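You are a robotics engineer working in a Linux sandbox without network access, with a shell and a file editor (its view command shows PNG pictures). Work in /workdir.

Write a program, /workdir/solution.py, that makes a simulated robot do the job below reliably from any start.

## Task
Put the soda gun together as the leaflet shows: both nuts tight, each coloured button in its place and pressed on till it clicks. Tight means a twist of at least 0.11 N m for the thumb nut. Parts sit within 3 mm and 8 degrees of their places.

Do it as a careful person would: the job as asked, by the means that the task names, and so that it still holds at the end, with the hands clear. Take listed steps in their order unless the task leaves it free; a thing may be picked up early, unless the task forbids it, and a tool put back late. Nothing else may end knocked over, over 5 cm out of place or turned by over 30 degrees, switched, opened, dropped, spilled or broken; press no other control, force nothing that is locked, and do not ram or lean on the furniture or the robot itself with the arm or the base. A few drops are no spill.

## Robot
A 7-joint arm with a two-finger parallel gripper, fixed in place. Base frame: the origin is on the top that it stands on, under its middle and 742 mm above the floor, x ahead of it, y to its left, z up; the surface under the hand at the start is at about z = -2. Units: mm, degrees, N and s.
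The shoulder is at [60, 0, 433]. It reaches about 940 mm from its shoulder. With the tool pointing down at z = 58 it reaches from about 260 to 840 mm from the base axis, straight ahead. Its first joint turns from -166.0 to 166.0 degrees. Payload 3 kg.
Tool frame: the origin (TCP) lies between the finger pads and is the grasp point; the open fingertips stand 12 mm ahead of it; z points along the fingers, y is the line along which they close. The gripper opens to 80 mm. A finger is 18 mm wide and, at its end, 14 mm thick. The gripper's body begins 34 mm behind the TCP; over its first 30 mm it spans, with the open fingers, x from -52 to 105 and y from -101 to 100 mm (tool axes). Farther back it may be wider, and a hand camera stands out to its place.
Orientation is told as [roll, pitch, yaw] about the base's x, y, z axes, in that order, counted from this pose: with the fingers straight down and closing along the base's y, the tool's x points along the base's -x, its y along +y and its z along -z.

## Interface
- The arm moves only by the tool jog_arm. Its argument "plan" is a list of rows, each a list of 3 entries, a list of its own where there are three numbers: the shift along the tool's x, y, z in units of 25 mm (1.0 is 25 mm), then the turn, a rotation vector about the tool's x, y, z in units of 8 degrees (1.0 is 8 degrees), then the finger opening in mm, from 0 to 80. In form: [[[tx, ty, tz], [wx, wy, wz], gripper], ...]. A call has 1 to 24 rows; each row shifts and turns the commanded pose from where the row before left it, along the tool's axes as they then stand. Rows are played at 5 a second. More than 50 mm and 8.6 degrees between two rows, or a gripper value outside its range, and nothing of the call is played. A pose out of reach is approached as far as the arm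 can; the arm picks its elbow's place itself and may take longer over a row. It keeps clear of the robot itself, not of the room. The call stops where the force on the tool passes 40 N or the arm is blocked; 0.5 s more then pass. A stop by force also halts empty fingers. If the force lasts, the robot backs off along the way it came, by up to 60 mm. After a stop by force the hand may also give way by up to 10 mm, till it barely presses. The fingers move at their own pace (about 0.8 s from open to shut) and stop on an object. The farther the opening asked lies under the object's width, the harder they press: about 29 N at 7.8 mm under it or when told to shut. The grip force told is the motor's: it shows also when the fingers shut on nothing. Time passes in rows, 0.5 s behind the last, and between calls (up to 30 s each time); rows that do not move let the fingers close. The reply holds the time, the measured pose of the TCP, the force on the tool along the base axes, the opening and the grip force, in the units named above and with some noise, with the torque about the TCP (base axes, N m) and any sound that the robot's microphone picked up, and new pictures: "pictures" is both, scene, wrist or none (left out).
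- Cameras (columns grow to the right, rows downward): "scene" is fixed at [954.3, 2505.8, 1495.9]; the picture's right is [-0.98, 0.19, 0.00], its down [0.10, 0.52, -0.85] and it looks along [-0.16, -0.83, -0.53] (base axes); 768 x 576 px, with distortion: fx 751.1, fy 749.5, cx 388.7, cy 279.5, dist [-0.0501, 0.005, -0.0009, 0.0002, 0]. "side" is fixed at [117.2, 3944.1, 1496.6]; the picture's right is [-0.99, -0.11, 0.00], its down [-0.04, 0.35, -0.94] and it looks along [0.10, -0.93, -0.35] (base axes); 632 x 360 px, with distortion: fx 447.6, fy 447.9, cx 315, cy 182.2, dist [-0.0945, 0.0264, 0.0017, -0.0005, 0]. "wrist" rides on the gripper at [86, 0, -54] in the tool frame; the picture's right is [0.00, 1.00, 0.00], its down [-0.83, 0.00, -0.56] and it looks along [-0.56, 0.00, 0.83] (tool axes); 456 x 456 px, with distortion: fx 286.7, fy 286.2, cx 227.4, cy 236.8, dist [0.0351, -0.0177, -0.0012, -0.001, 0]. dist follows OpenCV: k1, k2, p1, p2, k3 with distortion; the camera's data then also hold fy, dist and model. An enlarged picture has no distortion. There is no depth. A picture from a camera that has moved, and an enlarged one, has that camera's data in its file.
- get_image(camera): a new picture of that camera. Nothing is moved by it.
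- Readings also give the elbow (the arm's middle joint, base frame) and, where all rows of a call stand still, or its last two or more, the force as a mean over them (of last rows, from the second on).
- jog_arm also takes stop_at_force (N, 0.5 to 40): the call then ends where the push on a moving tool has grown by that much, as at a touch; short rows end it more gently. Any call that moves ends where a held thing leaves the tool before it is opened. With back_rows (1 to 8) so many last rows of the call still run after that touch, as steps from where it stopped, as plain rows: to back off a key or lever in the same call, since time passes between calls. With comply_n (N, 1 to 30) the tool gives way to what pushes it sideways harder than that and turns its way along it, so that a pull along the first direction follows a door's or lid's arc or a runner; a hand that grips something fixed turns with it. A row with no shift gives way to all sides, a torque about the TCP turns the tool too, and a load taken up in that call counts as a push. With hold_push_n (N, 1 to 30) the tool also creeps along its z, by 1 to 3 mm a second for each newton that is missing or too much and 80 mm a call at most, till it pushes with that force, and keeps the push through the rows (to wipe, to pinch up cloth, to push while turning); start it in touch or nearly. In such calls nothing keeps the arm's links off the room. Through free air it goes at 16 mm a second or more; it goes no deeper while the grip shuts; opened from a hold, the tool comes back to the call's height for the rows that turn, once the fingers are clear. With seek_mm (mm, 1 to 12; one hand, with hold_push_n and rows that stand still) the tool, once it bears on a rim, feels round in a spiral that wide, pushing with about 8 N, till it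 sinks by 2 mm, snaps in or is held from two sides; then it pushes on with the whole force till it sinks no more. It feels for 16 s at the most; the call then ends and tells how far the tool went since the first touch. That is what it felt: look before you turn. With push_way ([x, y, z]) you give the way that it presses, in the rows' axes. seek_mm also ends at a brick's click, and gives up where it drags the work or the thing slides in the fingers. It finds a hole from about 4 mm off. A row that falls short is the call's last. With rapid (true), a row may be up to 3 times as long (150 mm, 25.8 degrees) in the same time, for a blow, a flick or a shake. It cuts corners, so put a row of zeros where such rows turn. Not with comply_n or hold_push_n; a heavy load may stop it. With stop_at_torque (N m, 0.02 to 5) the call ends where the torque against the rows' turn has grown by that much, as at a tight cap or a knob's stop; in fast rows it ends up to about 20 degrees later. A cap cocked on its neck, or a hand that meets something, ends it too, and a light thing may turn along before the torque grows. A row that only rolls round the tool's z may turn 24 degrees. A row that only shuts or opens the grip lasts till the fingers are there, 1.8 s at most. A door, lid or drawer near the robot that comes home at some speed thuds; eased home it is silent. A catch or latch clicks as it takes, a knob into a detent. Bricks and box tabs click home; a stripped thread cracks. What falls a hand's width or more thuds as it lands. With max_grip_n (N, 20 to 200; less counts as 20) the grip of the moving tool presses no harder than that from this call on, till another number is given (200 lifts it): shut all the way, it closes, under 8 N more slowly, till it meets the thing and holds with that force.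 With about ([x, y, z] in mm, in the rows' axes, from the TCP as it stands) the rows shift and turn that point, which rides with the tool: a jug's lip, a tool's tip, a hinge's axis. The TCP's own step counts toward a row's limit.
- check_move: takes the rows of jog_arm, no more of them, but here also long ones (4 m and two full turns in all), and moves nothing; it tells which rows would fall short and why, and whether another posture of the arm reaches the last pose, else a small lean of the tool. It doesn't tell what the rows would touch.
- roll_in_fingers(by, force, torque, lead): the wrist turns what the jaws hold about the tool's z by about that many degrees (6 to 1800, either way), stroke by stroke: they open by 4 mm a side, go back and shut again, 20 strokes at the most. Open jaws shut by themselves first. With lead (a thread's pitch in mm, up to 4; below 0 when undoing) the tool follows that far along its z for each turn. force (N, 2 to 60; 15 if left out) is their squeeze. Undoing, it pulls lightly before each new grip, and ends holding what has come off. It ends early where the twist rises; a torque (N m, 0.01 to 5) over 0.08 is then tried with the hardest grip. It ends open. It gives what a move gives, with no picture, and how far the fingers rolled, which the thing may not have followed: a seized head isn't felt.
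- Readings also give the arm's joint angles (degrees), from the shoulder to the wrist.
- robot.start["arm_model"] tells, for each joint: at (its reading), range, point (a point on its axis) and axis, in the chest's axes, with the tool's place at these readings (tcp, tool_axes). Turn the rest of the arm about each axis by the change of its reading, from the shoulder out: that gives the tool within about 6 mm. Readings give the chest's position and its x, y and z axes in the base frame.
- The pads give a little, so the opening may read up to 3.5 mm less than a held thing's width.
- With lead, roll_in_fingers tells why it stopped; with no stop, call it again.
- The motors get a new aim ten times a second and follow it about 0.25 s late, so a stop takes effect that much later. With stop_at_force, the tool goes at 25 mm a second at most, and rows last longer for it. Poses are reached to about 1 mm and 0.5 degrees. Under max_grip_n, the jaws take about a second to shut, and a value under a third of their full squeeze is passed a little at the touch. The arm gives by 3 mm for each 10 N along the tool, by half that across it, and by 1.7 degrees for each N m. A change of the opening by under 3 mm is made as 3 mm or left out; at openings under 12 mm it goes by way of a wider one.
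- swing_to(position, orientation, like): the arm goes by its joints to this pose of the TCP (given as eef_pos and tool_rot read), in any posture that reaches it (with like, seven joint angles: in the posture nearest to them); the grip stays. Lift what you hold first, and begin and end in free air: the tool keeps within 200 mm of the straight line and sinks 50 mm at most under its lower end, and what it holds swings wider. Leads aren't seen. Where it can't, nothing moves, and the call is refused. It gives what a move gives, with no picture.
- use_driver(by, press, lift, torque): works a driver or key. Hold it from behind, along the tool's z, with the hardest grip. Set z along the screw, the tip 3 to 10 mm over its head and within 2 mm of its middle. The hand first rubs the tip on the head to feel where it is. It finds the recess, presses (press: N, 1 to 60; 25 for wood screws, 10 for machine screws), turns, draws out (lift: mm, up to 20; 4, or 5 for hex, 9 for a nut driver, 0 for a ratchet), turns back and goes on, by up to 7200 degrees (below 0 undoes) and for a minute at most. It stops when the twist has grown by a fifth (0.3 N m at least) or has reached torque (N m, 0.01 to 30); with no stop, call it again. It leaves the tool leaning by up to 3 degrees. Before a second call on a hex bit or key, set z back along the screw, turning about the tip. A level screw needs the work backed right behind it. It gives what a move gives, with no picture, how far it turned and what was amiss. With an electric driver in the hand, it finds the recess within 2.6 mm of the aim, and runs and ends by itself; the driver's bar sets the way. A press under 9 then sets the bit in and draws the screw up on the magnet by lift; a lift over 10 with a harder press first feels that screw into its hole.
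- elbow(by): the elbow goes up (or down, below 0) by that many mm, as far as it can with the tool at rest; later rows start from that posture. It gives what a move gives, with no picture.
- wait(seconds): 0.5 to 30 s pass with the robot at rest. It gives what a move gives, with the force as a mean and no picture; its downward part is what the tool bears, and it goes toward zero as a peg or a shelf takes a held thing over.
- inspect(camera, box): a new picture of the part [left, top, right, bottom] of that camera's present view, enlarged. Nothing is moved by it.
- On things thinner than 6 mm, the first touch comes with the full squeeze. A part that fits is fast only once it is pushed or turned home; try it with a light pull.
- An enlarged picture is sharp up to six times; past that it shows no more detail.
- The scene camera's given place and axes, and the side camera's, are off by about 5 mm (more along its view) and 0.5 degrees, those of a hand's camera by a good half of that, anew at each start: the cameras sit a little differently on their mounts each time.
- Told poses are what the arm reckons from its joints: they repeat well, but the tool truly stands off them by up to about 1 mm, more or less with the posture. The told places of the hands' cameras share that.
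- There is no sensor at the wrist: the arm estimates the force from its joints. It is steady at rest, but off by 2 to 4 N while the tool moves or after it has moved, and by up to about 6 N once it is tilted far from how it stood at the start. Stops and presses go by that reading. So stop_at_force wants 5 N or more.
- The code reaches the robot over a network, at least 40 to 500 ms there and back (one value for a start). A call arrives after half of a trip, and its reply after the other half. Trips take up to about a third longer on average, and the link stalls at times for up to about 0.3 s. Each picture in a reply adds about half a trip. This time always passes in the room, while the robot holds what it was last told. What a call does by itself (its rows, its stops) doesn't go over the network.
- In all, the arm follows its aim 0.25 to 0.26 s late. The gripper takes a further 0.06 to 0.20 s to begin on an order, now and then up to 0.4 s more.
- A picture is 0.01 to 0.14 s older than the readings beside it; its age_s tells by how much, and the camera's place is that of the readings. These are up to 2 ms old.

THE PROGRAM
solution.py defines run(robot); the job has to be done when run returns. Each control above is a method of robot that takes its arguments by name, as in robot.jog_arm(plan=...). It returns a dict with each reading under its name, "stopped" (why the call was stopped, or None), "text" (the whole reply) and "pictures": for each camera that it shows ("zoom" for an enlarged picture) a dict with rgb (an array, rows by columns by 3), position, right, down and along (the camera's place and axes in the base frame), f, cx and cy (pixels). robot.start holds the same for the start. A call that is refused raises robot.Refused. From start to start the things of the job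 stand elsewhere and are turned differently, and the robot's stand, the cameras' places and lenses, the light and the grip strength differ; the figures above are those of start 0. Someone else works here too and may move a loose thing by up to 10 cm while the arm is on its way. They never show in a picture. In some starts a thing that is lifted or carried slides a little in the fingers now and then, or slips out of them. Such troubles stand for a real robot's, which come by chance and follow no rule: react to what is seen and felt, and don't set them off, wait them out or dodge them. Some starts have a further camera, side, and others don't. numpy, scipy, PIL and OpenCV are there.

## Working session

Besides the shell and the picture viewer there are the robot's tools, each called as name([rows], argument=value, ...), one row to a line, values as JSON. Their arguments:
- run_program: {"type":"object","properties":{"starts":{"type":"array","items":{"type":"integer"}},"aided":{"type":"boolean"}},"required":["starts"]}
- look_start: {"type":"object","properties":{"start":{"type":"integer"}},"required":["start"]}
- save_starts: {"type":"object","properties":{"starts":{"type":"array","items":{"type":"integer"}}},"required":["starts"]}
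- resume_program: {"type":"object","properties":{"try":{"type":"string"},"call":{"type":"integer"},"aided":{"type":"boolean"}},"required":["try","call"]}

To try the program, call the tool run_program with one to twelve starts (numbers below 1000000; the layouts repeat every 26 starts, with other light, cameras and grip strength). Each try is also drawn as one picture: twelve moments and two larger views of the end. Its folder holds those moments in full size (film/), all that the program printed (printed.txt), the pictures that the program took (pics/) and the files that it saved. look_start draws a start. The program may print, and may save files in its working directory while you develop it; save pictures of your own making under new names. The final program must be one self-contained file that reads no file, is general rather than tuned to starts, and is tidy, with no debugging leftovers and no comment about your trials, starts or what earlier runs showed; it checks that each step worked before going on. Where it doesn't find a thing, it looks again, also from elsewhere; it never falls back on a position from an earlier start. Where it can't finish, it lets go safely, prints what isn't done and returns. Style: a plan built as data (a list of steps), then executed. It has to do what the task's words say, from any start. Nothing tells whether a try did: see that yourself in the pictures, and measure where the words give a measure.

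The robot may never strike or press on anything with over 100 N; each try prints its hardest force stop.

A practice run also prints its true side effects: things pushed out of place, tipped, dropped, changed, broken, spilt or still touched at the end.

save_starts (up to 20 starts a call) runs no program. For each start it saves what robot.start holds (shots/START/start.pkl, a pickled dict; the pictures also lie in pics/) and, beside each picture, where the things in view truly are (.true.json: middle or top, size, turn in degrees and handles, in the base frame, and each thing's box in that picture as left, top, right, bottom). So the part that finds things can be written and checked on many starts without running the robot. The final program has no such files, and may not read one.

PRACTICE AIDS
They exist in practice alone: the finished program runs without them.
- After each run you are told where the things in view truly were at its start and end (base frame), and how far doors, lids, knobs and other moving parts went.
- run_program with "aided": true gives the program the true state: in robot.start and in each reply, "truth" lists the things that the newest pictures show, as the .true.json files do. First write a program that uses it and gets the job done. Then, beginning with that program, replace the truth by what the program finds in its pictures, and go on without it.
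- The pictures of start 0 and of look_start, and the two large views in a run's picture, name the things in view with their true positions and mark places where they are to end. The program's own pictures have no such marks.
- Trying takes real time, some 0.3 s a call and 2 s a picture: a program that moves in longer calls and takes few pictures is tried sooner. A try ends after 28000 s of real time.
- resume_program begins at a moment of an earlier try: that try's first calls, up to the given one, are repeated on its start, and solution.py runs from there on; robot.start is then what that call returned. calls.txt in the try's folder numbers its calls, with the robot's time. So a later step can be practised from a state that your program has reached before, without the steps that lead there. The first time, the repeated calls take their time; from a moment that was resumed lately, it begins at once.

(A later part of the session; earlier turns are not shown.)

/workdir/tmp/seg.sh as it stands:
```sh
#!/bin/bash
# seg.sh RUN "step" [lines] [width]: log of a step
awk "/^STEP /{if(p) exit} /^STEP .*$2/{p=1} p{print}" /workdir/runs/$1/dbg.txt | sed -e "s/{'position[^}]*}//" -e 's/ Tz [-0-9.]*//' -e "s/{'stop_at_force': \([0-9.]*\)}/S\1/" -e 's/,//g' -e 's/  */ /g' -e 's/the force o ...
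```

```bash
cd /workdir && cat src/30_camera.py src/60_parts.py
```

```text
# ---------------------------------------------------------------- pictures

CAMERA_PLACE = np.array([86.0, 0.0, -54.0])
CAMERA_AXES = np.array([[0.0, 1.0, 0.0], [-0.827, 0.0, -0.562], [-0.562, 0.0, 0.827]]).T


class Shot:
    """An enlarged picture of the hand camera. mount: how that camera is off (shift, turn)."""

    def __init__(self, picture, mount):
        self.rgb = picture["rgb"].astype(np.float32)
        self.tone = cv2.GaussianBlur(self.rgb, (0, 0), 0.8)
        self.size = self.rgb.shape[0]
        self.focal = picture["f"]
        self.middle = np.array([picture["cx"], picture["cy"]])
        self.told_eye = np.array(picture["position"], float)
        self.told_axes = np.stack([picture[key] for key in ("right", "down", "along")], 1)
        self.open = np.pad(np.ones((self.size - 6,) * 2, np.uint8), 3)
        self.remount(mount)

    def remount(self, mount):
        self.eye = self.told_eye + self.told_axes @ mount[:3]
        self.axes = self.told_axes @ turn(mount[3:])

    def pixels(self, points):
        seen = (points - self.eye) @ self.axes
        return self.middle + self.focal * seen[..., :2] / np.maximum(seen[..., 2:], 1.0)

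    def scale(self, point):
        """Pixels for each mm at that point."""
        return self.focal / max((point - self.eye) @ self.axes[:, 2], 1.0)

    def hide(self, solids):
        """Rules out the parts of the picture that these solids cover."""
        for solid in solids:
            corners = solid.skin()
            if ((corners - self.eye) @ self.axes[:, 2]).max() > 0:
                hull = cv2.convexHull(self.pixels(corners).round().astype(np.int32))
                cv2.fillConvexPoly(self.open, hull, 0)
        return self

    def shows(self, points):
        return sample(self.open, self.pixels(points), cv2.INTER_NEAREST) > 0

    def on_level(self, pixels, z):
        rays = np.c_[(pixels - self.middle) / self.focal, np.ones(len(pixels))] @ self.axes.T
        return self.eye + rays * (z - self.eye[2]) / rays[:, 2:]

    def colours(self, points):
        return sample(self.tone, self.pixels(points))

    def across(self, points, tangents):
        """Where edges lie in the picture, and their normals there (outward on a circle)."""
        pixels = self.pixels(points)
        ahead = unit(self.pixels(points + 0.05 * tangents) - pixels)
        return pixels, np.stack([-ahead[..., 1], ahead[..., 0]], -1)

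    def snap(self, points, tangents, reach, polarity=0):
        """The strongest picture edge within reach pixels of each point: place, normal, contrast."""
        pixels, normals = self.across(points, tangents)
        offsets = np.arange(-np.ceil(reach) - 0.5, np.ceil(reach) + 0.6, 0.25)
        profile = sample(self.tone, pixels[:, None] + offsets[:, None] * normals[:, None],
                         cv2.INTER_CUBIC)
        steps, offsets = profile[:, 4:] - profile[:, :-4], offsets[2:-2]
        contrast = polarity * steps.sum(2) / 1.7 if polarity else norm(steps, axis=2)
        best = contrast.argmax(1)
        peak = (best > 0) & (best < len(offsets) - 1) & self.shows(points)
        return pixels + offsets[best, None] * normals, normals, contrast.max(1).clip(0) * peak


def sample(image, pixels, method=cv2.INTER_LINEAR):
    flat = pixels.reshape(-1, 2).astype(np.float32)
    rows = np.resize(flat, (len(flat) // 1024 + 1, 1024, 2))
    values = cv2.remap(image, rows, None, method, borderMode=cv2.BORDER_REPLICATE)
    return values.reshape(-1, *image.shape[2:])[:len(flat)].reshape(
        *pixels.shape[:-1], *image.shape[2:])


def fit(model, guess, shots, reaches, slack, polarity=0):
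    """Lays model(values, shot) -> edges on the pictures.

    reaches: how far to look for an edge in each round (mm). slack: how far each value may be
    expected from the guess. Gives the values and the share of the edges that the pictures bear out.
    """
    guess = values = np.array(guess, float)

    def gaps(trial, targets):
        return np.concatenate(
            [((shot.pixels(model(trial, shot)[0]) - place) * normal).sum(1) / scale
             for shot, (place, normal, scale) in zip(shots, targets)])

    for reach in reaches:
        targets, weights, shown = [], [], []
        for shot in shots:
            points, tangents = model(values, shot)
            scale = shot.scale(points.mean(0))
            place, normal, contrast = shot.snap(points, tangents, max(reach * scale, 2), polarity)
            targets.append((place, normal, max(reach * scale / 3, 0.7)))
            weights.append(np.clip((contrast - 1.5) / 4, 0, 1))
            shown.append(shot.shows(points))
        weight = np.concatenate(weights)

        def residuals(trial):
            gap = gaps(trial, targets)
            return np.r_[weight * gap / np.sqrt(1 + gap ** 2 / 2), (trial - guess) / slack]

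        values = least_squares(residuals, values, x_scale=slack, max_nfev=15).x
    close = np.abs(gaps(values, targets)) < 1.5
    return values, (weight * close).sum() / max(np.concatenate(shown).sum(), 1)


# ---------------------------------------------------------------- the parts


@dataclass(frozen=True)
class Turned:
    """A round kind of part.

    profile: (height, radius) from foot to head. rims: such circles that show inside the outline.
    holds: where it can be gripped, as (from height, to height, width); the best comes first.
    leans: by how much its head may be raised when it lies on its side.
    """
    name: str
    count: int
    profile: tuple
    rims: tuple
    holds: tuple
    leans: tuple = (0,)

    @property
    def height(self):
        return self.profile[-1][0]

    @property
    def radius(self):
        return max(radius for _, radius in self.profile)

    @property
    def barrels(self):
        spans = zip(self.profile, self.profile[1:])
        return [(low, high, radius) for (low, radius), (high, _) in spans if high - low > 4]

    @property
    def solids(self):
        foot = -self.height / 2 * Z
        return [rod(foot, foot + min(high + 2.5, self.height) * Z, radius)
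                for _, high, radius in self.barrels]

    @lru_cache(maxsize=None)
    def outline(self, slant):
        """The edges that show from slant degrees off the axis, toward x."""
        heights, radii = np.array(self.profile).T
        view = turn(slant * Y) @ Z

        def blocked(points, way):
            rays = points[:, None] + np.geomspace(0.2, 40, 40)[:, None] * way
            within = np.interp(rays[..., 2], heights, radii, 0, 0) - norm(rays[..., :2], axis=2)
            return (within > 0.02).any(1)

        edges = []
        for height, radius in sorted({*self.profile, *self.rims}):
            points, tangents = circle(height * Z, radius, 4 * round(radius))
            shown = ~blocked(points, -view) | ((height, radius) in self.rims)
            edges.append((points[shown], tangents[shown]))
        for (low, high, radius), side in product(self.barrels, (-Y, Y)):
            count = round((high - low) * view[0] / 1.6)
            edges.append(line(radius * side + low * Z, radius * side + high * Z, count))
        points, tangents = joined(edges)
        shown = ~blocked(points, view)
        return points[shown] - self.height / 2 * Z, tangents[shown]

    def edges(self, view):
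        points, tangents = self.outline(2 * round(np.degrees(np.arccos(view[2].clip(-1, 1))) / 2))
        x, y = unit(view[:2] + 1e-6)
        spin = np.array([[x, y, 0], [-y, x, 0], [0, 0, 1]])
        return points @ spin, tangents @ spin


class Plate:
    name, count, height, radius = "button plate", 1, 6, 73
    holds = ((-1.3, 6, 52),)
    solids = [box((-68, 68), (-26, 26), (-3, 3))]
    face = joined([*(circle(bore + 3 * Z, 5.6, 14) for bore in BORES),
                   *(circle(stud + 3 * Z, 3.3, 8) for stud in STUDS),
                   rectangle(-68, 68, -26, 26, 3, 8)])

    def edges(self, view):
        return self.face


VALVE = Turned("valve", 6, ((0, 5), (1.4, 6.5), (17.4, 6.5), (17.5, 5), (33.5, 5), (36, 3.5)),
               ((36, 3.5), (17.4, 6.5), (13.3, 6.5), (5.3, 6.5), (0, 5)),
               ((17.4, 36, 10), (25, 36, 10), (0.5, 17.4, 13)))
NUT = Turned("thumb nut", 2,
             ((0, 7.55), (2, 7.55), (2.9, 5.3), (7, 5.3), (8.6, 9.3), (18, 9.3), (19, 8.55)),
             ((19, 8.55), (7, 5.3), (2, 7.55), (0, 7.55), (0, 3.7)),
             ((8, 19, 19), (11.5, 19, 19)), (0, 14.5))
BUTTON = Turned("button", 6, ((0, 8), (11.8, 8), (13, 6.85)),
                ((13, 6.85), (0, 8), (0, 5.8)), ((0.5, 13, 16), (5.5, 7.5, 16)))
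PLATE = Plate()
PLATE_REST = [box(along, (-half, half), (-20, -7))
              for along, half in (((-54, -37), 36), ((-37, 37), 7), ((37, 54), 36))]
# The height of the plate's middle and its lean: lying flat, on its rest, on the valves, or propped.
PLATE_LEANS = ((3, 0 * X), (17, 0 * X), (21, 0 * X), (11, 16 * X), (15, 27 * X), (12, 7 * Y))
KINDS = (VALVE, PLATE, NUT, BUTTON)


@dataclass(eq=False)
class Part:
    """Its z runs from foot to head.

    score: how well the pictures bear it out. sunk: the height up to which it is hidden.
    """
    kind: object
    middle: np.ndarray
    axes: np.ndarray
    score: float = 0.0
    colour: np.ndarray = None
    sunk: float = -1.0

    @property
    def axis(self):
        return self.axes[:, 2]

    @property
    def stance(self):
        """1 if it stands, 0 if it lies on its side, -1 if it stands on its head."""
        return round(self.axis[2])

    @property
    def solids(self):
        return [solid.moved(self.middle, self.axes) for solid in self.kind.solids]

    @property
    def skin(self):
        return np.concatenate([solid.skin(8) for solid in self.solids])

    def at(self, height):
        return self.middle + (height - self.kind.height / 2) * self.axis

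    def keeps_off(self, solids):
        return clearance(self.at(self.kind.height * np.array([[0.25], [0.75]])), solids).min() > 1

    def moved(self, place, axes):
        return replace(self, middle=place + axes @ self.middle, axes=axes @ self.axes)

    def relative_to(self, place, axes):
        return self.moved(-place @ axes, axes.T)

    def nudged(self, change):
        return replace(self, middle=self.middle + change[:3], axes=turn(change[3:]) @ self.axes)

    def edges(self, eye, like=None):
        """The edges that show from the eye; like: a nearby pose that decides which those are."""
        like = like or self
        points, tangents = self.kind.edges(unit(eye - like.middle) @ like.axes)
        shown = points[:, 2] > self.sunk - self.kind.height / 2
        return self.middle + points[shown] @ self.axes.T, tangents[shown] @ self.axes.T


def standing(kind, foot, yaw=0.0):
    return Part(kind, foot + kind.height / 2 * Z, turn(yaw * Z))


def rests(kind):
    """The ways in which a part of that kind can rest on the origin."""
    if kind is PLATE:
        return [Part(kind, height * Z, turn(yaw * Z) @ turn(lean))
                for height, lean in PLATE_LEANS for yaw in range(0, 360 if lean.any() else 180, 4)]
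    upright = standing(kind, np.zeros(3))
    lying = [Part(kind, kind.radius * Z, turn(yaw * Z) @ turn((90 - lean) * Y))
             for lean in kind.leans for yaw in range(0, 360, 10)]
    return [upright, replace(upright, axes=turn(180 * X)), *lying]


# ---------------------------------------------------------------- finding things on the table

ASKEW = np.diag([2, 2, 1, 6, 6, 6.0])[[0, 1, 5, 2, 3, 4]]
ON_TABLE = ASKEW[:4]
FAINT, FAIR = 0.24, 0.3  # scores
GOOD = {VALVE: 0.36, NUT: 0.36, BUTTON: 0.41, PLATE: 0.46}


def edge_field(image):
    """The edges as complex numbers: the angle is twice the edge's, the size 1 on a clear edge."""
    tone = np.log(image.clip(0) + 40)
    slopes = (cv2.Scharr(tone, -1, 0, 1) - 1j * cv2.Scharr(tone, -1, 1, 0)) / 32
    nearby = cv2.dilate((np.abs(slopes) ** 2).sum(2), np.ones((3, 3)))
    return (slopes ** 2).sum(2) / (nearby + 0.035 ** 2)


def flattened(shot, grid):
    """The picture as it falls on a level grid of points."""
    blur = 0.45 * norm(grid[0, 1] - grid[0, 0]) * shot.scale(grid.mean((0, 1)))
    tone = cv2.GaussianBlur(shot.rgb, (0, 0), np.clip(blur, 0.4, 8))
    return sample(tone, shot.pixels(grid), cv2.INTER_CUBIC)


def level_grid(frame, xs, ys, z):
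    return frame.at(np.stack(np.broadcast_arrays(xs, ys[:, None], z), -1))


def spot_parts(shots, area, half, shapes, bench):
    """Where the shapes may rest within half (x, y) of the area's origin; the likeliest first."""
    lift, rim, taken = 10.0, 76, bench.taken(shapes[0].kind)
    cell = int(np.clip(min(shot.eye[2] - area.origin[2] for shot in shots) / 9, 20, 40))
    counts = np.ceil(2 * np.array(half) / cell).astype(int)
    xs, ys = (np.arange(-rim, count * cell + rim) - count * cell // 2 for count in counts)
    grid = level_grid(area, xs, ys, lift)
    views = [(area.local(shot.eye), edge_field(flattened(shot, grid)), shot.shows(grid))
             for shot in shots]
    busy = np.any([(np.abs(field) > 0.6) & shown for _, field, shown in views], 0)
    views = [(eye, sliding_window_view(field * shown, (cell, cell)),
              sliding_window_view(shown, (cell, cell))) for eye, field, shown in views]

    def agreement(shape, column, row, rise):
        agreed, seen = 0, 0.3
        for eye, field, shown in views:
            eye = eye - [xs[column + cell // 2], ys[row + cell // 2], rise]
            points, tangents = shape.edges(eye)
            rays = np.stack([points, points + 0.1 * tangents]) - eye
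            here, ahead = (eye + rays * (lift - rise - eye[2]) / rays[..., 2:]) @ [1, 1j, 0]
            at = (row + here.imag.round().astype(int).clip(-rim, rim),
                  column + here.real.round().astype(int).clip(-rim, rim))
            expected = np.exp(-2j * np.angle(ahead - here)).astype(np.complex64)
            agreed += np.einsum("i,ijk", expected, field[at]).real / len(here)
            seen += shown[at].sum(0, np.uint8) / len(here)
        return agreed / seen

    found = []
    for column, row in product(*(rim + cell * np.arange(count) for count in counts)):
        places = grid[row:row + cell:4, column:column + cell:4]
        places = places[clearance(places, taken) > min(shapes[0].kind.radius / 4, lift - 2)]
        if busy[row - 8:row + cell + 8, column - 8:column + cell + 8].sum() < 15:
            continue
        for rise in {rise for rise in bench.floor(places) - area.origin[2] if rise > -lift}:
            scores = np.array([agreement(shape, column, row, rise) for shape in shapes])
            best = scores.max(0)
            for y, x in np.argwhere((best > 0.18) & (best == cv2.dilate(best, np.ones((11, 11))))):
                shape = replace(shapes[scores[:, y, x].argmax()], score=best[y, x])
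                place = area.at([xs[column + x], ys[row + y], rise])
                found.append(shape.moved(place, turn(area.yaw * Z)))
    return sorted((part for part in found if part.keeps_off(taken)), key=lambda part: -part.score)


def slide(part, shot, slack=1.5, normal=None):
    """The part, moved by up to slack mm to where the picture bears it out best.

    It is moved in the plane with that normal, or else across the line of sight.
    """
    points, tangents = part.edges(shot.eye)
    pixels, normals = shot.across(points, tangents)
    step, reach = shot.scale(part.middle) / 2, round(2 * slack)
    corner = pixels.min(0) - step * (reach + 2)
    cells = ((pixels - corner) / step).round().astype(int).clip(0, 600)
    grid = corner + step * np.stack(np.meshgrid(*map(np.arange, cells.max(0) + reach + 3)), -1)
    tone = cv2.GaussianBlur(shot.rgb, (0, 0), max(0.45 * step, 0.5))
    field = edge_field(sample(tone, grid, cv2.INTER_CUBIC))
    windows = sliding_window_view(field, (2 * reach + 1,) * 2)
    around = windows[cells[:, 1] - reach, cells[:, 0] - reach]
    shown = shot.shows(points)
    scores = np.tensordot(shown * (normals @ [1j, 1]) ** 2, around, 1).real
    row, column = np.unravel_index(scores.argmax(), scores.shape)
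    ray = unit(part.middle - shot.eye)
    shift = shot.axes[:, :2] @ [column - reach, row - reach] / 2
    normal = ray if normal is None else normal
    return replace(part, middle=part.middle + shift - ray * (normal @ shift) / (normal @ ray),
                   score=scores.max() / max(shown.sum(), 0.6 * len(points)))


def likeliest(parts):
    return max(parts, key=lambda part: part.score)


def refine(part, shots, freedom, reaches=(1.5, 0.7, 0.4)):
    """The part, laid closely on the pictures.

    freedom: rows of (shift, turn); each is a way in which the part may be off, by a likely amount.
    """
    values, _ = fit(lambda v, shot: part.nudged(v @ freedom).edges(shot.eye, part),
                    np.zeros(len(freedom)), shots, reaches, np.ones(len(freedom)))
    part = part.nudged(values @ freedom)
    weights = [min(0.5 + shot.shows(part.edges(shot.eye)[0]).mean(), 1) for shot in shots]
    total = sum(slide(part, shot).score for shot in shots)
    return replace(part, score=total / max(sum(weights), 1))


def settle(guess, shots):
    """The guess, laid on the pictures; as propped on something where that fits clearly better."""
    level = refine(guess, shots, ON_TABLE, (2, 1))
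    if guess.kind in (NUT, BUTTON) and not guess.stance:
        return level
    askew = refine(guess, shots, ASKEW, (2, 1.4, 1))
    return askew if askew.score > level.score + 0.06 else level


def recognise(shots, area, half, kinds, bench):
    """The parts of these kinds that seem to rest in the area, besides those that are known."""
    found = [settle(guess, shots) for kind in kinds
             for guess in spot_parts(shots, area, half, rests(kind), bench)[:10]]
    return sorted(found, key=lambda part: -part.score)


def colour_round(centre, radius, shots):
    return np.median([shot.colours(circle(centre, radius)[0]) for shot in shots], (0, 1))


def right_way_up(button, shots):
    """A button that stands on one end; on its head if it shows a dark socket in a bright ring."""
    top = button.middle + button.stance * BUTTON.height / 2 * button.axis
    socket, ring = (colour_round(top, radius, shots).sum() for radius in (2.5, 6.6))
    flip = turn(180 * X * ((socket < 0.7 * ring) != (button.stance < 0)))
    return refine(replace(button, axes=button.axes @ flip), shots, ON_TABLE)


def tint(colour):
    """A colour without its brightness."""
    return np.divide(colour, np.sum(colour, -1, keepdims=True) + 1e-6)


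def hue(colour):
    """The same, as a way from grey: of length 1 for strong colours, and shorter for pale ones."""
    way = tint(colour) - 1 / 3
    return way / norm(way, axis=-1, keepdims=True).clip(0.2)


def spot_leaflet(shots, table):
    """Finds where wood meets paper.

    Gives solids round the leaflet and what is kept beside it, and the space behind them.
    """
    xs, ys = np.arange(-450, 450, 1.5), np.arange(-440, -110, 1.5)
    grid = level_grid(table, xs, ys, 0)
    shown = [shot.shows(grid) for shot in shots]
    colours = sum(flattened(shot, grid).clip(1) * (seen[..., None] + 1e-3)
                  for shot, seen in zip(shots, shown))
    hue_steps = norm(tint(colours[4:]) - tint(colours[:-4]), axis=2)
    border = np.pad(np.tanh(hue_steps / 0.06), ((2, 2), (0, 0))) * np.any(shown, 0)
    lines = []
    for angle in np.arange(-25, 25, 0.25):
        slope = np.round(xs * np.tan(np.radians(angle)) / 1.5).astype(int)
        rows = np.arange(len(ys))[:, None] + slope
        total = np.cumsum(border[rows.clip(0, len(ys) - 1), np.arange(len(xs))] - 0.35, 1)
        for count in range(240, 330, 3):
            runs = total[:, count:] - total[:, :-count]
            row, first = np.unravel_index(runs.argmax(), runs.shape)
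            lines.append((runs.max(), ys[row], angle, xs[first], xs[first + count]))
    score, y, angle, first, last = max(lines)
    if score < 0:
        raise Trouble("the leaflet was not found")
    ends = np.array([first - 15, last + 15]) / np.cos(np.radians(angle))
    sheet = box(ends, (-200, 0), (-20, 320)).moved(np.zeros(3), turn(18 * X))
    foot = Frame(table.at([0, y, 0]), table.yaw + angle)
    things = [sheet, box(ends, (-230, -100), (0, 305)), box((last, 700), (-230, -50), (0, 120))]
    return foot.solids(things), foot.solids([box((-2e3, 2e3), (-2e3, -130), (-2e3, 2e3))])


def spot_rack(shots, table):
    """The valve stand, a broad blue patch, as a list of one solid, or of none."""
    grid = level_grid(table, np.arange(104, 460, 2), np.arange(-180, 220, 2), 14)
    votes = 0
    for shot in shots:
        red, _, blue = np.moveaxis(shot.colours(grid), -1, 0)
        votes = votes + shot.shows(grid) * np.sign(blue - 1.33 * red)
    patches = (votes > 0).astype(np.uint8)
    for change, size in ((cv2.MORPH_CLOSE, 11), (cv2.MORPH_OPEN, 33)):
        disc = cv2.getStructuringElement(cv2.MORPH_ELLIPSE, (size, size))
        patches = cv2.morphologyEx(patches, change, disc)
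    outlines = cv2.findContours(patches, cv2.RETR_EXTERNAL, cv2.CHAIN_APPROX_SIMPLE)[0]
    return [Solid(grid[round(y), round(x)] - 7 * Z, turn((table.yaw + angle) * Z),
                  np.array([*size, 5]) + 2)
            for (x, y), size, angle in map(cv2.minAreaRect, outlines)]
```

```bash
cd /workdir && cat dev/main.py; cat tmp/build.py; cat tmp/stress.py; cat tmp/ed.py; cat tmp/sum.sh tmp/sg.sh tmp/v2.py
```

```text
import traceback
STATE={}; SNAP={}
def print(*a):
    builtins.print(*a); dbg('PRINT',*a)
def P(p):
    g=STATE['f'].bench.gun
    return '%s%+d %s s%.2f'%(p.kind.name,p.stance,g.local(p.middle).round(1),p.score)
def pack(p): return dict(p.__dict__,kind=p.kind.name)
def unpack(d): return Part(**dict(d,kind={k.name:k for k in KINDS}[d['kind']]))
def trace(cls,name,after=None):
    f=getattr(cls,name)
    def g(self,*a,**k):
        old=TAG[0]; TAG[0]=name
        dbg('>',name,*[P(x) if isinstance(x,Part) else '' for x in a])
        try: r=f(self,*a,**k)
        finally: TAG[0]=old
        if after: dbg('<',name,after(self,r))
        return r
    setattr(cls,name,g)
def H(s,r=None):
    h=s.pilot.held
    return 'held %s lean %.0f'%(h.middle.round(1),upright_tilt(h.axis)) if h else ''
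trace(Scout,'sweep',lambda s,r:' | '.join(P(p) for p in sorted(r,key=lambda p:-p.score)[:24] if p.score>0.2))
trace(Scout,'map_furniture'); trace(Scout,'examine',lambda s,r:P(s.bench.loose[-1])+' %s'%s.bench.loose[-1].colour.round() if r else 'NOTHING')
trace(Handler,'pick',H); trace(Handler,'look_again',lambda s,r:P(r)); trace(Handler,'check_grip',H); trace(Handler,'feel_in'); trace(Handler,'set_down'); trace(Handler,'recover')
trace(Handler,'height_above',lambda s,r:'%.1f'%r); trace(Fitter,'height_on',lambda s,r:'%.1f s%.2f'%(r,STATE['best'].score))
if hasattr(Handler,'drag'): trace(Handler,'drag')
_refine=refine
def refine(part,shots,*a):
    r=_refine(part,shots,*a)
    if TAG[0]=='examine' and r.score>0.3:
        dbg('  refine',len(shots),P(r),'d',r.middle-part.middle)
    if TAG[0] in('look_again','examine') and LOG: LOG[-1].setdefault('parts',[]).append((pack(part),pack(r)))
    return r
_cg=Handler.check_grip
def cg(s):
    p=s.pilot.held.moved(s.arm.place,s.arm.axes)
    try: _cg(s)
    finally: LOG[-1]['parts']=[(pack(p),pack(s.pilot.held.moved(s.arm.place,s.arm.axes)))]
Handler.check_grip=cg
_likeliest=likeliest
def likeliest(parts):
    r=STATE['best']=_likeliest(parts)
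    if TAG[0]=='height_on': LOG[-1].setdefault('parts',[]).append((pack(r),pack(r)))
    return r
_carry=carry_out
def carry_out(step,f,sb):
    STATE['f']=f; n=f.arm.robot.n
    if f.bench:
        b=f.bench
        SNAP[n]=dict(step=step.name,mount=f.arm.mount,gun=(b.gun.origin,b.gun.yaw),fur=[s.__dict__ for s in b.furniture],low=[s.__dict__ for s in b.low_things],rest=[s.__dict__ for s in b.plate_rest],loose=[pack(p) for p in b.loose],fitted=[pack(p) for p in b.fitted])
    if RESUME and not STATE.get('on'):
        if step.name!=RESUME['step']: return True
        STATE['on']=1; R=RESUME; f.arm.mount=R['mount']; b=f.bench=Bench(Frame(*R['gun'])); b.furniture=[Solid(**s) for s in R['fur']]; b.low_things=[Solid(**s) for s in R['low']]
        b.plate_rest=[Solid(**s) for s in R.get('rest',[])]
        b.loose=[unpack(p) for p in R['loose']]; b.fitted=[unpack(p) for p in R['fitted']]
        f.pilot=Pilot(f.arm,b); f.scout=Scout(f.pilot); f.handler=Handler(f.pilot,f.scout)
    if STOP and STOP in step.name: return False
    dbg('STEP',step.name,'call',n,'real %.0f'%(time.time()-T0)); TAG[0]=step.name
    return _carry(step,f,sb)
_run=run
def run(robot):
    try: _run(Spy(robot))
    except Exception as e:
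        dbg(traceback.format_exc()); print('CRASH',repr(e))
    f=STATE['f']; dbg('END real %.0f'%(time.time()-T0))
    save(snap=SNAP,**(dict(mount=f.arm.mount,gun=(f.bench.gun.origin,f.bench.gun.yaw)) if f.bench else {}))
"""build.py [stop=..] [resume=RUN:stepname] [tries=N] [extra=file]"""
import sys,glob,pickle,base64
o=dict(a.split('=',1) for a in sys.argv[1:])
s=''.join(open(f).read() for f in sorted(glob.glob('/workdir/src/*.py')))+open('/workdir/dev/hook.py').read()+open('/workdir/dev/main.py').read()
s+='STOP=%r\n'%o.get('stop')
if 'resume' in o:
    run,step=o['resume'].split(':'); S=pickle.load(open('/workdir/runs/%s/extra.pkl'%run,'rb'))['snap']
    n=[k for k,v in S.items() if step in v['step']][0]; print('resume call',n,S[n]['step'])
    s+='import base64\nRESUME=pickle.loads(base64.b64decode(%r))\n'%base64.b64encode(pickle.dumps(S[n]))
else: s+='RESUME=None\n'
if 'tries' in o: s+='TRIES=%s\n'%o['tries']
if 'extra' in o: s+=open(o['extra']).read()
open('/workdir/solution.py','w').write(s); compile(s,'solution.py','exec')

import random
def last_known(s,kind,colour):
    return [] if kind in s.bench.missing() else [p for p in s.bench.loose if p.kind is kind][-1:]
Scout.known=last_known
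def stock(f):
    f.scout.take_stock(); b=f.bench
    STATE['rng']=random.Random(int(abs(f.arm.mount[0])*1e6))
    near=sorted(b.loose,key=lambda p:clearance(p.middle+30*Z,b.large_things,300))
    STATE['todo']=[p for p in near if p.kind is PLATE]+[p for p in near if p.kind is BUTTON][:4]+[p for p in near if p.kind is NUT]+[p for p in near if p.kind is VALVE][:3]
def choose(f,i):
    STATE['kind']=None; STATE['nf']=0
    p=STATE['todo'][i]; b=f.bench
    if p in b.loose: b.loose.remove(p); b.loose.append(p); STATE['kind']=p.kind
def get(f):
    if not STATE['kind']: return
    try: f.fetch(Seat(STATE['kind'],(0,0,0)))
    except Trouble as e:
        if 'not found' in str(e):
            print('LOST',STATE['kind'].name); f.bench.fitted.append(standing(STATE['kind'],np.array([0,0,-900.]))); STATE['kind']=None; return
        raise
    dbg('GOT',H(f.handler),f.pilot.held.axis.round(2),f.arm.width)
def drop(f):
    if not f.pilot.held: STATE['kind']=None; return
    R=STATE['rng']; b=f.bench; arm=f.arm; h=f.handler
    spots=[[R.uniform(-230,130),R.choice((-1,1))*R.uniform(45,110),R.uniform(70,100)] for _ in range(6)]
    i,yaws=choices(range(6),range(0,360,20)); i=i.astype(int)
    poses=poses_for(b.table.at(spots)[i],f.pilot.held.middle,yaws,0*yaws+R.uniform(-10,25)); obs=b.obstacles()
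    f.pilot.approach(poses[:,None],20.*i,lambda k:f.pilot.room_along(poses[[k]],obs,80))
    dbg('INJECT drop at',b.table.local(arm.place)); arm.grip(min(arm.width+6,80)); arm.grip(0); f.recover()
def away(f):
    f.recover()
_carry2=carry_out
def carry_out(step,f,sb):
    if not _carry2(step,f,sb): print('FAILED',step.name)
    return True
def make_plan():
    return [Step('find the gun',Fitter.find_gun),Step('stock',stock)]+[s for i in range(10) for s in (Step('choose %d'%i,choose,(i,)),Step('get %d'%i,get),Step('drop %d'%i,drop),Step('back %d'%i,get),Step('away %d'%i,away))]
def sub(f,old,new):
    f='/workdir/'+(f if '/' in f else 'src/'+f); s=open(f).read(); assert s.count(old)==1,(f,s.count(old),old[:60]); open(f,'w').write(s.replace(old,new))
def between(f,a,b,new):
    f='/workdir/'+(f if '/' in f else 'src/'+f); s=open(f).read(); assert s.count(a)==1,(f,s.count(a),a); i=s.index(a); j=s.index(b,i) if b else len(s); open(f,'w').write(s[:i]+new+s[j:])
#!/bin/bash
# one line for each step; arg 2: grep filter
grep -E "^STEP|^END|^< (height_above|height_on|check_grip|pick)|^> (feel_in|drag|set_down|sweep)|NOTHING|PRINT|REFUSED|Error" /workdir/runs/$1/dbg.txt | uniq | sed -e 's/^[<>] //' -e 's/height_above/h/' -e 's/height_on/on/' -e 's/check_grip held/cg/' -e 's/pick held/pk/' -e 's/  */ /g' -e 's/ lean / /' -e 's/ real [0-9]*//' -e 's/ call / #/' -e 's/put [io]n //' -e 's/the //g' | cut -c1-130 | tr '\n' ';' | sed 's/STEP/\n/g' | grep -E "${2:-.}" | cut -c1-${3:-600}; echo
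#!/bin/bash
# sg.sh RUN step: compact log
/workdir/tmp/seg.sh $1 "$2" 2000 500 | sed -e 's/(the readings.*//' -e 's/; the comm.*//' -e 's/stops so far: /n/' -e 's/the hardest at//' -e 's/the force on the tool passed its limit/LIMIT/' -e 's/ q \[[^]]*\]//' | cut -c1-${3:-150}
"""v2.py cols w RUN:idx ... pictures from several runs with the best logged fit"""
exec(open('/workdir/tmp/off.py').read())
def unpack(d): return Part(**dict(d,kind={k.name:k for k in KINDS}[d['kind']]))
ims=[];lab=[]
for a in sys.argv[3:]:
    run,idx=a.split('@'); S,ex,gun=load(run)
    for i in eval('list(np.r_[%s])'%idx):
        s=S[i]; im=bgr(s); sc=0
        if s.l.get('parts'):
            p=max((unpack(r) for _,r in s.l['parts']),key=lambda p:p.score); sc=p.score; dots(im,s,p.edges(s.eye)[0][::2])
        ims.append(im); lab.append('%s %d %s %.2f'%(run[9:],i,s.tag[:8],sc))
w=int(sys.argv[2]); mont(ims,'tmp/a.png',int(sys.argv[1]),(w,w),lab)
```

```bash
cd /workdir && ls runs | tail -14; tmp/sg.sh 042_start337 "get 1" 190 | head -90
```

```text
041_start436
041_start437
042_start141
042_start189
042_start213
042_start217
042_start220
042_start237
042_start244
042_start325
042_start328
042_start337
042_start433
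042_start435
STEP get 1 call 267 real 1578
> pick button+1 [-123.4 -109.5 -63.9] s0.74
 #268 389.1 jog2 g80 [335.9 311.8 62.9] [-0.1 38.2 45.1] F [-1.2 -1.1 -0.2] w 79.6 0.0
 #269 390.5 swing_to [335.4 311.2 152.3] [-0.1 38.1 45.1] F [-0.4 0.2 -0.3] w 79.6 0.0
 #270 395.1 swing_to [474.0 -37.3 152.0] [0.0 0.0 160.3] F [0.4 0.7 -0.1] w 79.6 0.1
 #271 396.4 swing_to [474.9 -37.2 61.6] [0.0 -0.1 160.3] F [-0.2 0.0 1.3] w 79.6 0.1
 #272 check every row is in reach
> look_again button+1 [-123.4 -109.5 -63.9] s0.74
 #274 pic 72 look_again
< look_again button+1 [-123.8 -109.2 -63.9] s0.79
 #275 399.4 jog2 g34 [474.6 -37.2 61.7] [0.0 -0.1 160.2] F [-0.2 0.2 1.3] w 33.8 0.0
 #276 402.1 jog2 g34 S12 [473.5 -37.3 9.4] [0.0 -0.1 160.2] F [-0.5 1.1 1.5] w 33.8 0.0
 #277 403.1 jog2 g34 S12 [473.7 -37.0 6.9] [0.0 -0.1 160.2] F [-1.4 0.8 2.0] w 33.8 0.0
 #278 404.4 jog2 g0 [473.6 -37.0 6.8] [0.0 -0.1 159.7] F [-1.3 0.8 2.0] w 0.0 24.6
 #279 405.8 jog2 g34 [473.6 -37.0 6.8] [0.0 -0.1 159.7] F [-1.1 0.9 2.0] w 34.0 0.1
PRINT get 1: the fingers missed the button
> recover
 #280 406.8 jog2 g34 [473.6 -37.0 6.8] [0.0 -0.1 159.7] F [-0.9 0.8 2.3] w 34.0 0.0
 #281 408.5 jog6 g34 [473.8 -37.5 60.9] [0.0 -0.1 159.7] F [-0.9 -0.6 -0.5] w 34.0 0.0
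> examine button plate-1 [ 0. 240. -60.] s1.00
 #282 410.1 jog2 g80 [473.4 -37.2 61.5] [0.0 0.0 159.7] F [-1.0 -0.3 -0.3] w 80.0 0.1
 #283 411.2 swing_to [472.9 -37.4 112.5] [0.0 0.0 159.7] F [-0.6 0.3 -1.4] w 80.0 0.0
 #284 413.3 swing_to [372.6 290.5 144.8] [0.3 0.1 164.9] F [-0.3 -0.8 -0.2] w 80.0 0.0
 #286 pic 73 examine
 #287 419.8 swing_to [280.7 315.6 144.8] [0.1 -0.1 -15.0] F [0.7 0.2 -0.6] w 80.0 0.1
 #289 pic 74 examine
< examine button plate+1 [ 0.1 240.3 -67.4] s0.84 [170. 165. 183.]
> examine button+1 [-123.4 -109.5 -60. ] s1.00
 #290 425.8 swing_to [418.2 167.2 128.7] [0.2 0.0 -14.9] F [-0.6 2.0 -0.3] w 80.0 0.2
 #291 428.2 swing_to [463.8 -33.8 112.4] [0.1 -0.1 -14.9] F [-1.0 0.2 -0.9] w 80.0 0.0
 #292 429.8 swing_to [463.5 -33.8 91.2] [0.1 -0.1 -14.9] F [-1.8 -0.8 0.8] w 80.0 0.0
 #294 pic 75 examine
 #295 433.9 swing_to [471.4 -48.0 90.7] [0.2 0.0 75.3] F [-0.9 0.8 -0.3] w 80.0 0.1
 #297 pic 76 examine
< examine NOTHING
> sweep 
 #298 437.6 swing_to [432.8 169.1 192.3] [1.1 1.6 29.2] F [0.2 -1.0 -0.5] w 80.0 0.0
 #299 440.1 swing_to [248.4 323.4 280.6] [0.0 10.0 -15.0] F [-0.3 -0.2 -0.1] w 80.0 0.0
 #301 pic 77 sweep
 #302 443.9 swing_to [434.7 121.7 272.2] [4.6 0.7 29.9] F [-0.3 1.6 -0.1] w 80.0 0.1
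 #303 446.6 swing_to [441.0 -161.1 262.7] [-0.1 -0.1 75.1] F [-0.1 1.0 -0.2] w 80.0 0.1
 #305 pic 78 sweep
 #306 450.0 swing_to [585.0 -100.9 262.6] [0.2 -0.2 149.9] F [-1.0 -0.2 -1.1] w 80.0 0.0
 #308 pic 79 sweep
 #309 452.8 swing_to [561.7 119.1 262.7] [0.1 0.2 165.0] F [-0.9 -0.7 -0.4] w 80.0 0.1
 #310 454.2 swing_to [454.0 302.7 262.2] [0.3 0.2 179.8] F [0.6 -0.8 0.9] w 80.0 0.1
 #312 pic 80 sweep
< sweep button+1 [-195.4 -60.5 -63.8] s0.41 | button+1 [-195.3 -60.6 -63.6] s0.41 | button+1 [-193.9 -63.1 -60.6] s0.40 | button+0 [126.1 222. -61.7] s0.37 | button+0 [-207.8 -112.8 -61.7] s
> examine button+1 [-195.4 -60.5 -63.8] s0.41
 #313 461.1 swing_to [427.5 -61.1 77.9] [-0.3 -20.0 165.2] F [-0.9 0.3 1.0] w 80.0 0.1
 #315 pic 81 examine
 #316 463.3 swing_to [427.7 -61.0 112.3] [-0.2 -19.9 165.1] F [-0.2 -0.5 0.0] w 80.0 0.1
 #317 470.1 swing_to [388.5 -38.9 111.7] [-0.3 -0.1 -90.0] F [-0.6 -0.3 -0.7] w 80.0 0.0
 #318 471.1 swing_to [388.3 -38.9 87.0] [-0.3 -0.1 -89.9] F [-0.5 -0.2 0.4] w 80.0 0.1
 #320 pic 82 examine
< examine button+1 [-194.9 -60.8 -63.9] s0.65 [ 29. 54. 130.]
> pick button+1 [-194.9 -60.8 -63.9] s0.65
> drag button+1 [-194.9 -60.8 -63.9] s0.65 
 #321 498.8 jog2 g0 [388.3 -39.0 87.2] [-0.2 -0.1 -89.9] F [-0.5 -0.3 0.4] w 0.0 25.0
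> drag button+1 [-194.9 -60.8 -63.9] s0.65 
 #322 530.6 jog2 g80 [388.3 -38.9 87.1] [-0.2 -0.1 -89.9] F [-0.6 -0.1 0.3] w 79.4 0.1
PRINT get 1: the fingers cannot get at the button
> recover
 #323 561.6 jog2 g80 [388.3 -38.9 87.1] [-0.2 -0.1 -89.9] F [-0.4 -0.2 0.4] w 79.4 0.0
> pick button+1 [-194.9 -60.8 -63.9] s0.65
> drag button+1 [-194.9 -60.8 -63.9] s0.65 
 #324 586.3 jog2 g0 [388.3 -38.9 87.0] [-0.2 -0.1 -89.9] F [-0.4 -0.2 0.4] w 0.0 25.4
> drag button+1 [-194.9 -60.8 -63.9] s0.65 
 #325 617.9 jog2 g80 [388.3 -39.0 87.5] [-0.2 -0.1 -89.9] F [-0.2 -0.1 -0.3] w 79.6 0.1
PRINT get 1: the fingers cannot get at the button
> recover
 #326 648.9 jog2 g80 [388.3 -38.9 87.5] [-0.2 -0.1 -89.9] F [-0.4 -0.2 -0.4] w 79.6 0.1
> pick button+1 [-194.9 -60.8 -63.9] s0.65
> drag button+1 [-194.9 -60.8 -63.9] s0.65 
 #327 675.3 jog2 g0 [388.3 -39.0 87.5] [-0.2 -0.1 -89.9] F [-0.4 -0.1 -0.4] w 0.0 16.8
> drag button+1 [-194.9 -60.8 -63.9] s0.65 
 #328 707.1 jog2 g80 [388.3 -39.0 87.4] [-0.3 -0.1 -89.9] F [-0.6 0.0 -0.3] w 80.0 0.1
PRINT get 1: the fingers cannot get at the button
> recover
 #329 738.1 jog2 g80 [388.3 -39.0 87.4] [-0.2 -0.1 -89.9] F [-0.4 0.0 -0.2] w 80.0 0.0
> pick button+1 [-194.9 -60.8 -63.9] s0.65
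> drag button+1 [-194.9 -60.8 -63.9] s0.65 
 #330 765.1 jog2 g0 [388.3 -39.0 87.3] [-0.2 -0.1 -89.9] F [-0.2 -0.1 -0.4] w 0.0 24.9
> drag button+1 [-194.9 -60.8 -63.9] s0.65 
 #331 796.9 jog2 g80 [388.3 -39.0 87.3] [-0.3 -0.1 -89.9] F [-0.5 0.0 -0.1] w 80.0 0.1
PRINT get 1: the fingers cannot get at the button
> recover
 #332 827.9 jog2 g80 [388.3 -39.0 87.3] [-0.2 -0.1 -89.9] F [-0.3 -0.2 -0.3] w 80.0 0.1
> pick button+1 [-194.9 -60.8 -63.9] s0.65
> drag button+1 [-194.9 -60.8 -63.9] s0.65 
```

```bash
cd /workdir && cat tmp/k1.py tmp/k3.py tmp/p1.py tmp/h2.py; cat tmp/off.py; cat dev/hook.py
```

```text
import sys
__name__='x'
exec(open('/workdir/tmp/p1.py').read())
import re
def examines(run):
    txt=open('runs/%s/dbg.txt'%run).read(); step=''
    out=[]; cur=None
    for l in txt.splitlines():
        if l.startswith('STEP'): step=re.match(r'STEP (.*) call',l).group(1)
        if l.startswith('> examine'):
            m=re.match(r'> examine (.*?)([+-]\d) \[(.*?)\]',l); cur=dict(kind=m.group(1),at=np.array(m.group(3).split(),float),ids=[],step=step)
        elif cur and re.search(r'pic (\d+) examine',l): cur['ids'].append(int(re.search(r'pic (\d+)',l).group(1)))
        elif cur and l.startswith('< examine'): cur['res']=l[10:]; out.append(cur); cur=None
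    return out
def prep(S,b,e):
    shots=[S[i] for i in e['ids']]; p=b.gun.at(e['at'])
    for s in shots:
        s.hide([f.moved(*tool(s)) for f in fingers(82)])
        ray=p+np.outer((0,10),unit(s.eye-p))
        s.hide([x for x in b.screens if np.diff(x.distance(ray))[0]<0])
    return shots,Frame(np.r_[p[:2],b.floor(p)],0)
if len(sys.argv)>1 and sys.argv[0].endswith('k1.py'):
  for run in sys.argv[1:]:
    S,ex,gun=load(run); seen=[]
    for e in examines(run):
        if e['kind']=='button plate' or len(e['ids'])<2: continue
        if any(norm(e['at']-q)<6 for q in seen) and norm(e['at'][:2]-[11,89])>3: continue
        seen.append(e['at'])
        b=bench_of(ex,e['step']); b.loose=[p for p in b.loose if norm(gun.local(p.middle)-e['at'])>25]
        shots,area=prep(S,b,e); shots=shots[:2]
        G=[g for k in (VALVE,NUT,BUTTON) for g in spot_parts(shots,area,(20,20),rests(k),b)[:10]]
        if not G: continue
        o=[]
        for F in (ON_TABLE,ASKEW,np.diag([2,2,1,4,4,6.]),np.diag([2,2,1,7,7,6.])):
            p=likeliest([refine(g,shots,F,(2,1)) for g in G]); o.append('%s%+d %.2f(%.0f)'%(p.kind.name[:3],p.stance,p.score,np.degrees(np.arccos(abs(p.axis[2]).clip(0,1)))))
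        print(run[9:],e['ids'][0],e['at'],e['res'][:12],*o,flush=True)
import sys
exec(open('/workdir/tmp/k1.py').read())
def best_grip(b,part):
    pilot=Pilot(None,b); paths,openings,costs=grips(part); obs=b.obstacles(but=[part])
    costs=costs+strain(paths.reshape(-1,5)).reshape(len(paths),-1).max(1)
    for i in np.argsort(costs):
        if not np.isfinite(costs[i]): break
        load=part.relative_to(paths[i,-1,:3],hand_axes(*paths[i,-1,3:]))
        r=pilot.room_along(paths[i],obs,openings[i],load)
        if r>0.5: return 'cost %.0f room %.1f open %.0f tilt %.0f axis %s'%(costs[i],r,openings[i],paths[i,-1,4],load.axis.round(2))
for run,ids in (('041_start433',(185,190,192,194)),('041_start325',(153,158,163,168,178)),('041_start436',(149,)),('041_start342',None)):
    S,ex,gun=load(run)
    for e in examines(run):
        if (e['ids'][0] not in ids) if ids else ('blue' not in e['step'] or e['res']=='NOTHING'): continue
        b=bench_of(ex,e['step']); at=np.array(re.search(r'\[(.*?)\]',e['res']).group(1).split(),float)
        b.loose=[p for p in b.loose if norm(gun.local(p.middle)-at)>40]
        shots,area=prep(S,b,e); p=recognise(shots[:2],area,(20,20),(NUT,BUTTON),b)[0]
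        t=time.time(); print(run,gun.local(p.middle).round(),(p.axis@turn(gun.yaw*Z)).round(2),best_grip(b,p),'%.0fs'%(time.time()-t),flush=True)
exec(open('/workdir/tmp/off.py').read())
def unpack(d): return Part(**dict(d,kind={k.name:k for k in KINDS}[d['kind']]))
def bench_of(ex,step):
    R=[v for v in ex['snap'].values() if step in v['step']][0]
    b=Bench(Frame(*R['gun'])); b.furniture=[Solid(**s) for s in R['fur']]; b.low_things=[Solid(**s) for s in R['low']]
    b.plate_rest=[Solid(**s) for s in R['rest']]; b.loose=[unpack(p) for p in R['loose']]; b.fitted=[unpack(p) for p in R['fitted']]
    return b
if __name__=='__main__':
  for n in sys.argv[1:]:
    S,ex,gun=load('040_start'+n); b=bench_of(ex,'button plate'); b.loose=[p for p in b.loose if p.kind is not PLATE]
    txt=open('runs/040_start%s/dbg.txt'%n).read(); txt=txt[txt.index('STEP put on the button plate'):]; txt=txt[:txt.index('NOTHING')]
    import re
    ids=[int(x) for x in re.findall(r'pic (\d+) examine',txt)][-2:]
    shots=[S[i] for i in ids]
    for s in shots: s.hide([f.moved(*tool(s)) for f in fingers(82)])
    t=time.time(); r=recognise(shots,Frame(gun.origin,0),(45,45),[PLATE],b)
    print(n,ids,'%.1fs'%(time.time()-t),[(gun.local(p.middle).round(1),round(float(p.score),2),p.axis.round(2)) for p in r[:2]])
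exec(open('/workdir/tmp/off.py').read())
runs=pickle.load(open('tmp/byl.pkl','rb')); C=[]
for r in glob.glob('runs/042*')+['runs/041_start433']:
    S,ex,gun=load(r[5:]); p=gun.at([-205,-60,-40])
    for s in S:
        l=s._l; e=gun.local(np.array(l['position'])); A=np.stack([l[k] for k in('right','down','along')],1)
        P=(gun.at([[-205,-135,-70],[-205,10,-10]])-l['position'])@A; u=np.array([l['cx'],l['cy']])+l['f']*P[:,:2]/P[:,2:]
        d=e-[-205,-60,-40]
        if (P[:,2]>0).all() and (u>0).all() and (u<768).all(): C.append((abs(d[0])/norm(d)**2*1e3,d[2]/norm(d)**2*1e3*(d[2]/norm(d))**6,s,gun))
ims=[];lab=[];H=np.array(HOSE,float)
for _,_,s,gun in sorted(C,key=lambda c:-c[0])[:4]:
    ys=np.arange(-150,30,1/3); zs=np.arange(10,-80,-1/3); Yy,Zz=np.meshgrid(ys,zs)
    im=sample(s.rgb,s.pixels(gun.at(np.stack([Yy*0-205,Yy,Zz],-1))),cv2.INTER_CUBIC).clip(0,255)[...,::-1].astype(np.uint8).copy()
    cv2.polylines(im,[np.c_[(H[:,1]+150)*3,(10-H[:,2])*3].astype(np.int32)],0,(0,0,255)); ims.append(grid(im,(-150,30),(-80,10),3)); print(gun.local(s.eye))
out=np.vstack([np.hstack(ims[:2]),np.hstack(ims[2:])]); ims=[]
for _,_,s,gun in sorted(C,key=lambda c:-c[1])[:2]:
    ys=np.arange(-150,30,1/3); xs=np.arange(-140,-230,-1/3); Yy,Xx=np.meshgrid(ys,xs)
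    im=sample(s.rgb,s.pixels(gun.at(np.stack([Xx,Yy,Xx*0-20],-1))),cv2.INTER_CUBIC).clip(0,255)[...,::-1].astype(np.uint8).copy()
    cv2.polylines(im,[np.c_[(H[:,1]+150)*3,(-140-H[:,0])*3].astype(np.int32)],0,(0,0,255)); ims.append(grid(im,(-150,30),(-230,-140),3)); print(gun.local(s.eye))
cv2.imwrite('tmp/a.png',np.vstack([out,np.hstack(ims)])); print(s.rgb.shape)
import sys,glob,pickle,time
sys.path.insert(0,'/workdir/tmp')
from mont import mont
for f in sorted(glob.glob('/workdir/src/*.py')): exec(compile(open(f).read(),f,'exec'))
np.set_printoptions(precision=2, suppress=True, linewidth=200, legacy='1.25')
class Lazy(Shot):
    def __init__(s,l,mount): s.tag=l['tag']; s._l=l; s._m=mount
    def __getattr__(s,k):
        if 'l' in s.__dict__: raise AttributeError(k)
        l=s.l=dict(s._l)
        if l['rgb'].ndim<3: l['rgb']=cv2.imdecode(l['rgb'],1)
        Shot.__init__(s,l,s._m); return getattr(s,k)
def load(run):
    if '/' not in run: run='/workdir/runs/'+run
    L=pickle.load(open(run+'/log.pkl','rb')); ex=pickle.load(open(run+'/extra.pkl','rb'))
    S=[Lazy(l,ex.get('mount',np.zeros(6))) for l in L]
    truth={}
    for l in L:
        for t in l['truth'] or []: truth[(t['name'],)+tuple(t['centre'])]=t
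    ex['truth']=list(truth.values())
    return S,ex,Frame(*ex['gun']) if 'gun' in ex else None
def ortho(s,o,ax,ay,xr,yr,k):
    A,B=np.meshgrid(np.arange(xr[0],xr[1],1/k),np.arange(yr[1],yr[0],-1/k))
    P=o+A[...,None]*ax+B[...,None]*ay
    return (sample(s.rgb,s.pixels(P))*s.shows(P,0)[...,None])[...,::-1].astype(np.uint8).copy()
def bgr(s,k=1): return cv2.resize(s.l['rgb'][...,::-1].copy(),None,fx=k,fy=k,interpolation=cv2.INTER_CUBIC)
def dots(im,s,P,k=1,c=(0,255,0),r=1):
    for u in s.pixels(np.asarray(P).reshape(-1,3)):
        if abs(u).max()<5000: cv2.circle(im,tuple(np.round(((u+.5)*k-.5)*8).astype(int).tolist()),int(r*8),c,-1,cv2.LINE_AA,3)
    return im
RUNS={int(r.split('start')[1]):r for r in glob.glob('/workdir/runs/009_*')+glob.glob('/workdir/runs/010_*')+['/workdir/runs/008_start11'] if not r.endswith('start1')}
def grid(im,xr,yr,k,step=20):
    for x in range(int(np.ceil(xr[0]/step))*step,xr[1],step):
        u=int((x-xr[0])*k); im[::4,u]=(0,255,255); cv2.putText(im,str(x),(u+1,10),0,0.33,(0,255,0),1)
    for y in range(int(np.ceil((yr[0]+1)/step))*step,yr[1],step):
        v=int((yr[1]-y)*k); im[v,::4]=(0,255,255); cv2.putText(im,str(y),(1,v-1),0,0.33,(0,255,0),1)
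    return im
def tool(s):
    return s.l['p'],Rotation.from_euler('xyz',s.l['rot'],degrees=True).as_matrix()@FINGERS_DOWN
def masked(s,gun=None):
    s.hide([f.moved(*tool(s)) for f in fingers(s.l['width'])])
    if gun: s.hide(gun.solids(GUN_BODY)+STAND)
    return s
def small(ex): return [t for t in ex['truth'] if t['name'] in('valve','thumb nut') or t['name'].endswith(' button')]

import pickle, time, builtins
np.set_printoptions(precision=2, suppress=True, linewidth=200, legacy='1.25')
LOG=[]; TAG=['']; T0=time.time()
def dbg(*a):
    with open('dbg.txt','a') as f: builtins.print(*a,file=f)
class Spy:
    def __init__(s,robot):
        s.r=robot; s.start=robot.start; s.Refused=robot.Refused; s.last=robot.start; s.n=0; s.truth={}
        if 'wrist' not in (robot.start.get('pictures') or {}):
            s.start=dict(robot.start,pictures=robot.get_image(camera='wrist')['pictures'])
    def __getattr__(s,name):
        def call(**k):
            s.n+=1
            try: r=getattr(s.r,name)(**k)
            except s.Refused as e:
                dbg('   #%d'%s.n,'REFUSED',name,{a:b for a,b in k.items() if a!='plan'},e); raise
            if 'eef_pos' in r:
                s.last=r
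                ex=[l[:330] for l in r['text'].split('\n') if l.split(':')[0] not in ('t','eef_pos','tool_rot','ft_force','torque','width','gripper_force','joint angles','elbow','chest position','chest axes','mean force',"joints allow a turn about the tool's z of")]
                dbg('   #%d'%s.n,r['t'],name if name!='jog_arm' else 'jog%d g%g'%(len(k['plan']),k['plan'][-1][2]),{a:(np.round(b,1).tolist() if a!='like' else np.round(b).astype(int).tolist()) for a,b in k.items() if a not in('plan','orientation')} or '',r['eef_pos'],r['tool_rot'],'F',r['ft_force'],'Tz',r['torque'][2],'w',r['width'],r['gripper_force'],'q',[int(q) for q in r['joint angles']],*ex)
            elif name=='check_move': dbg('   #%d'%s.n,'check',r['text'][:200])
            for kind,v in (r.get('pictures') or {}).items():
                l=dict(v,rgb=cv2.imencode('.png',v['rgb'])[1],kind=kind,tag=TAG[0],p=np.array(s.last['eef_pos']),rot=s.last['tool_rot'],q=s.last['joint angles'],width=s.last['width'],truth=r.get('truth'),call=s.n)
                LOG.append(l); dbg('   #%d'%s.n,'pic',len(LOG)-1,TAG[0])
            return r
        return call
def save(**extra):
    pickle.dump(LOG,open('log.pkl','wb')); pickle.dump(extra,open('extra.pkl','wb'))
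```

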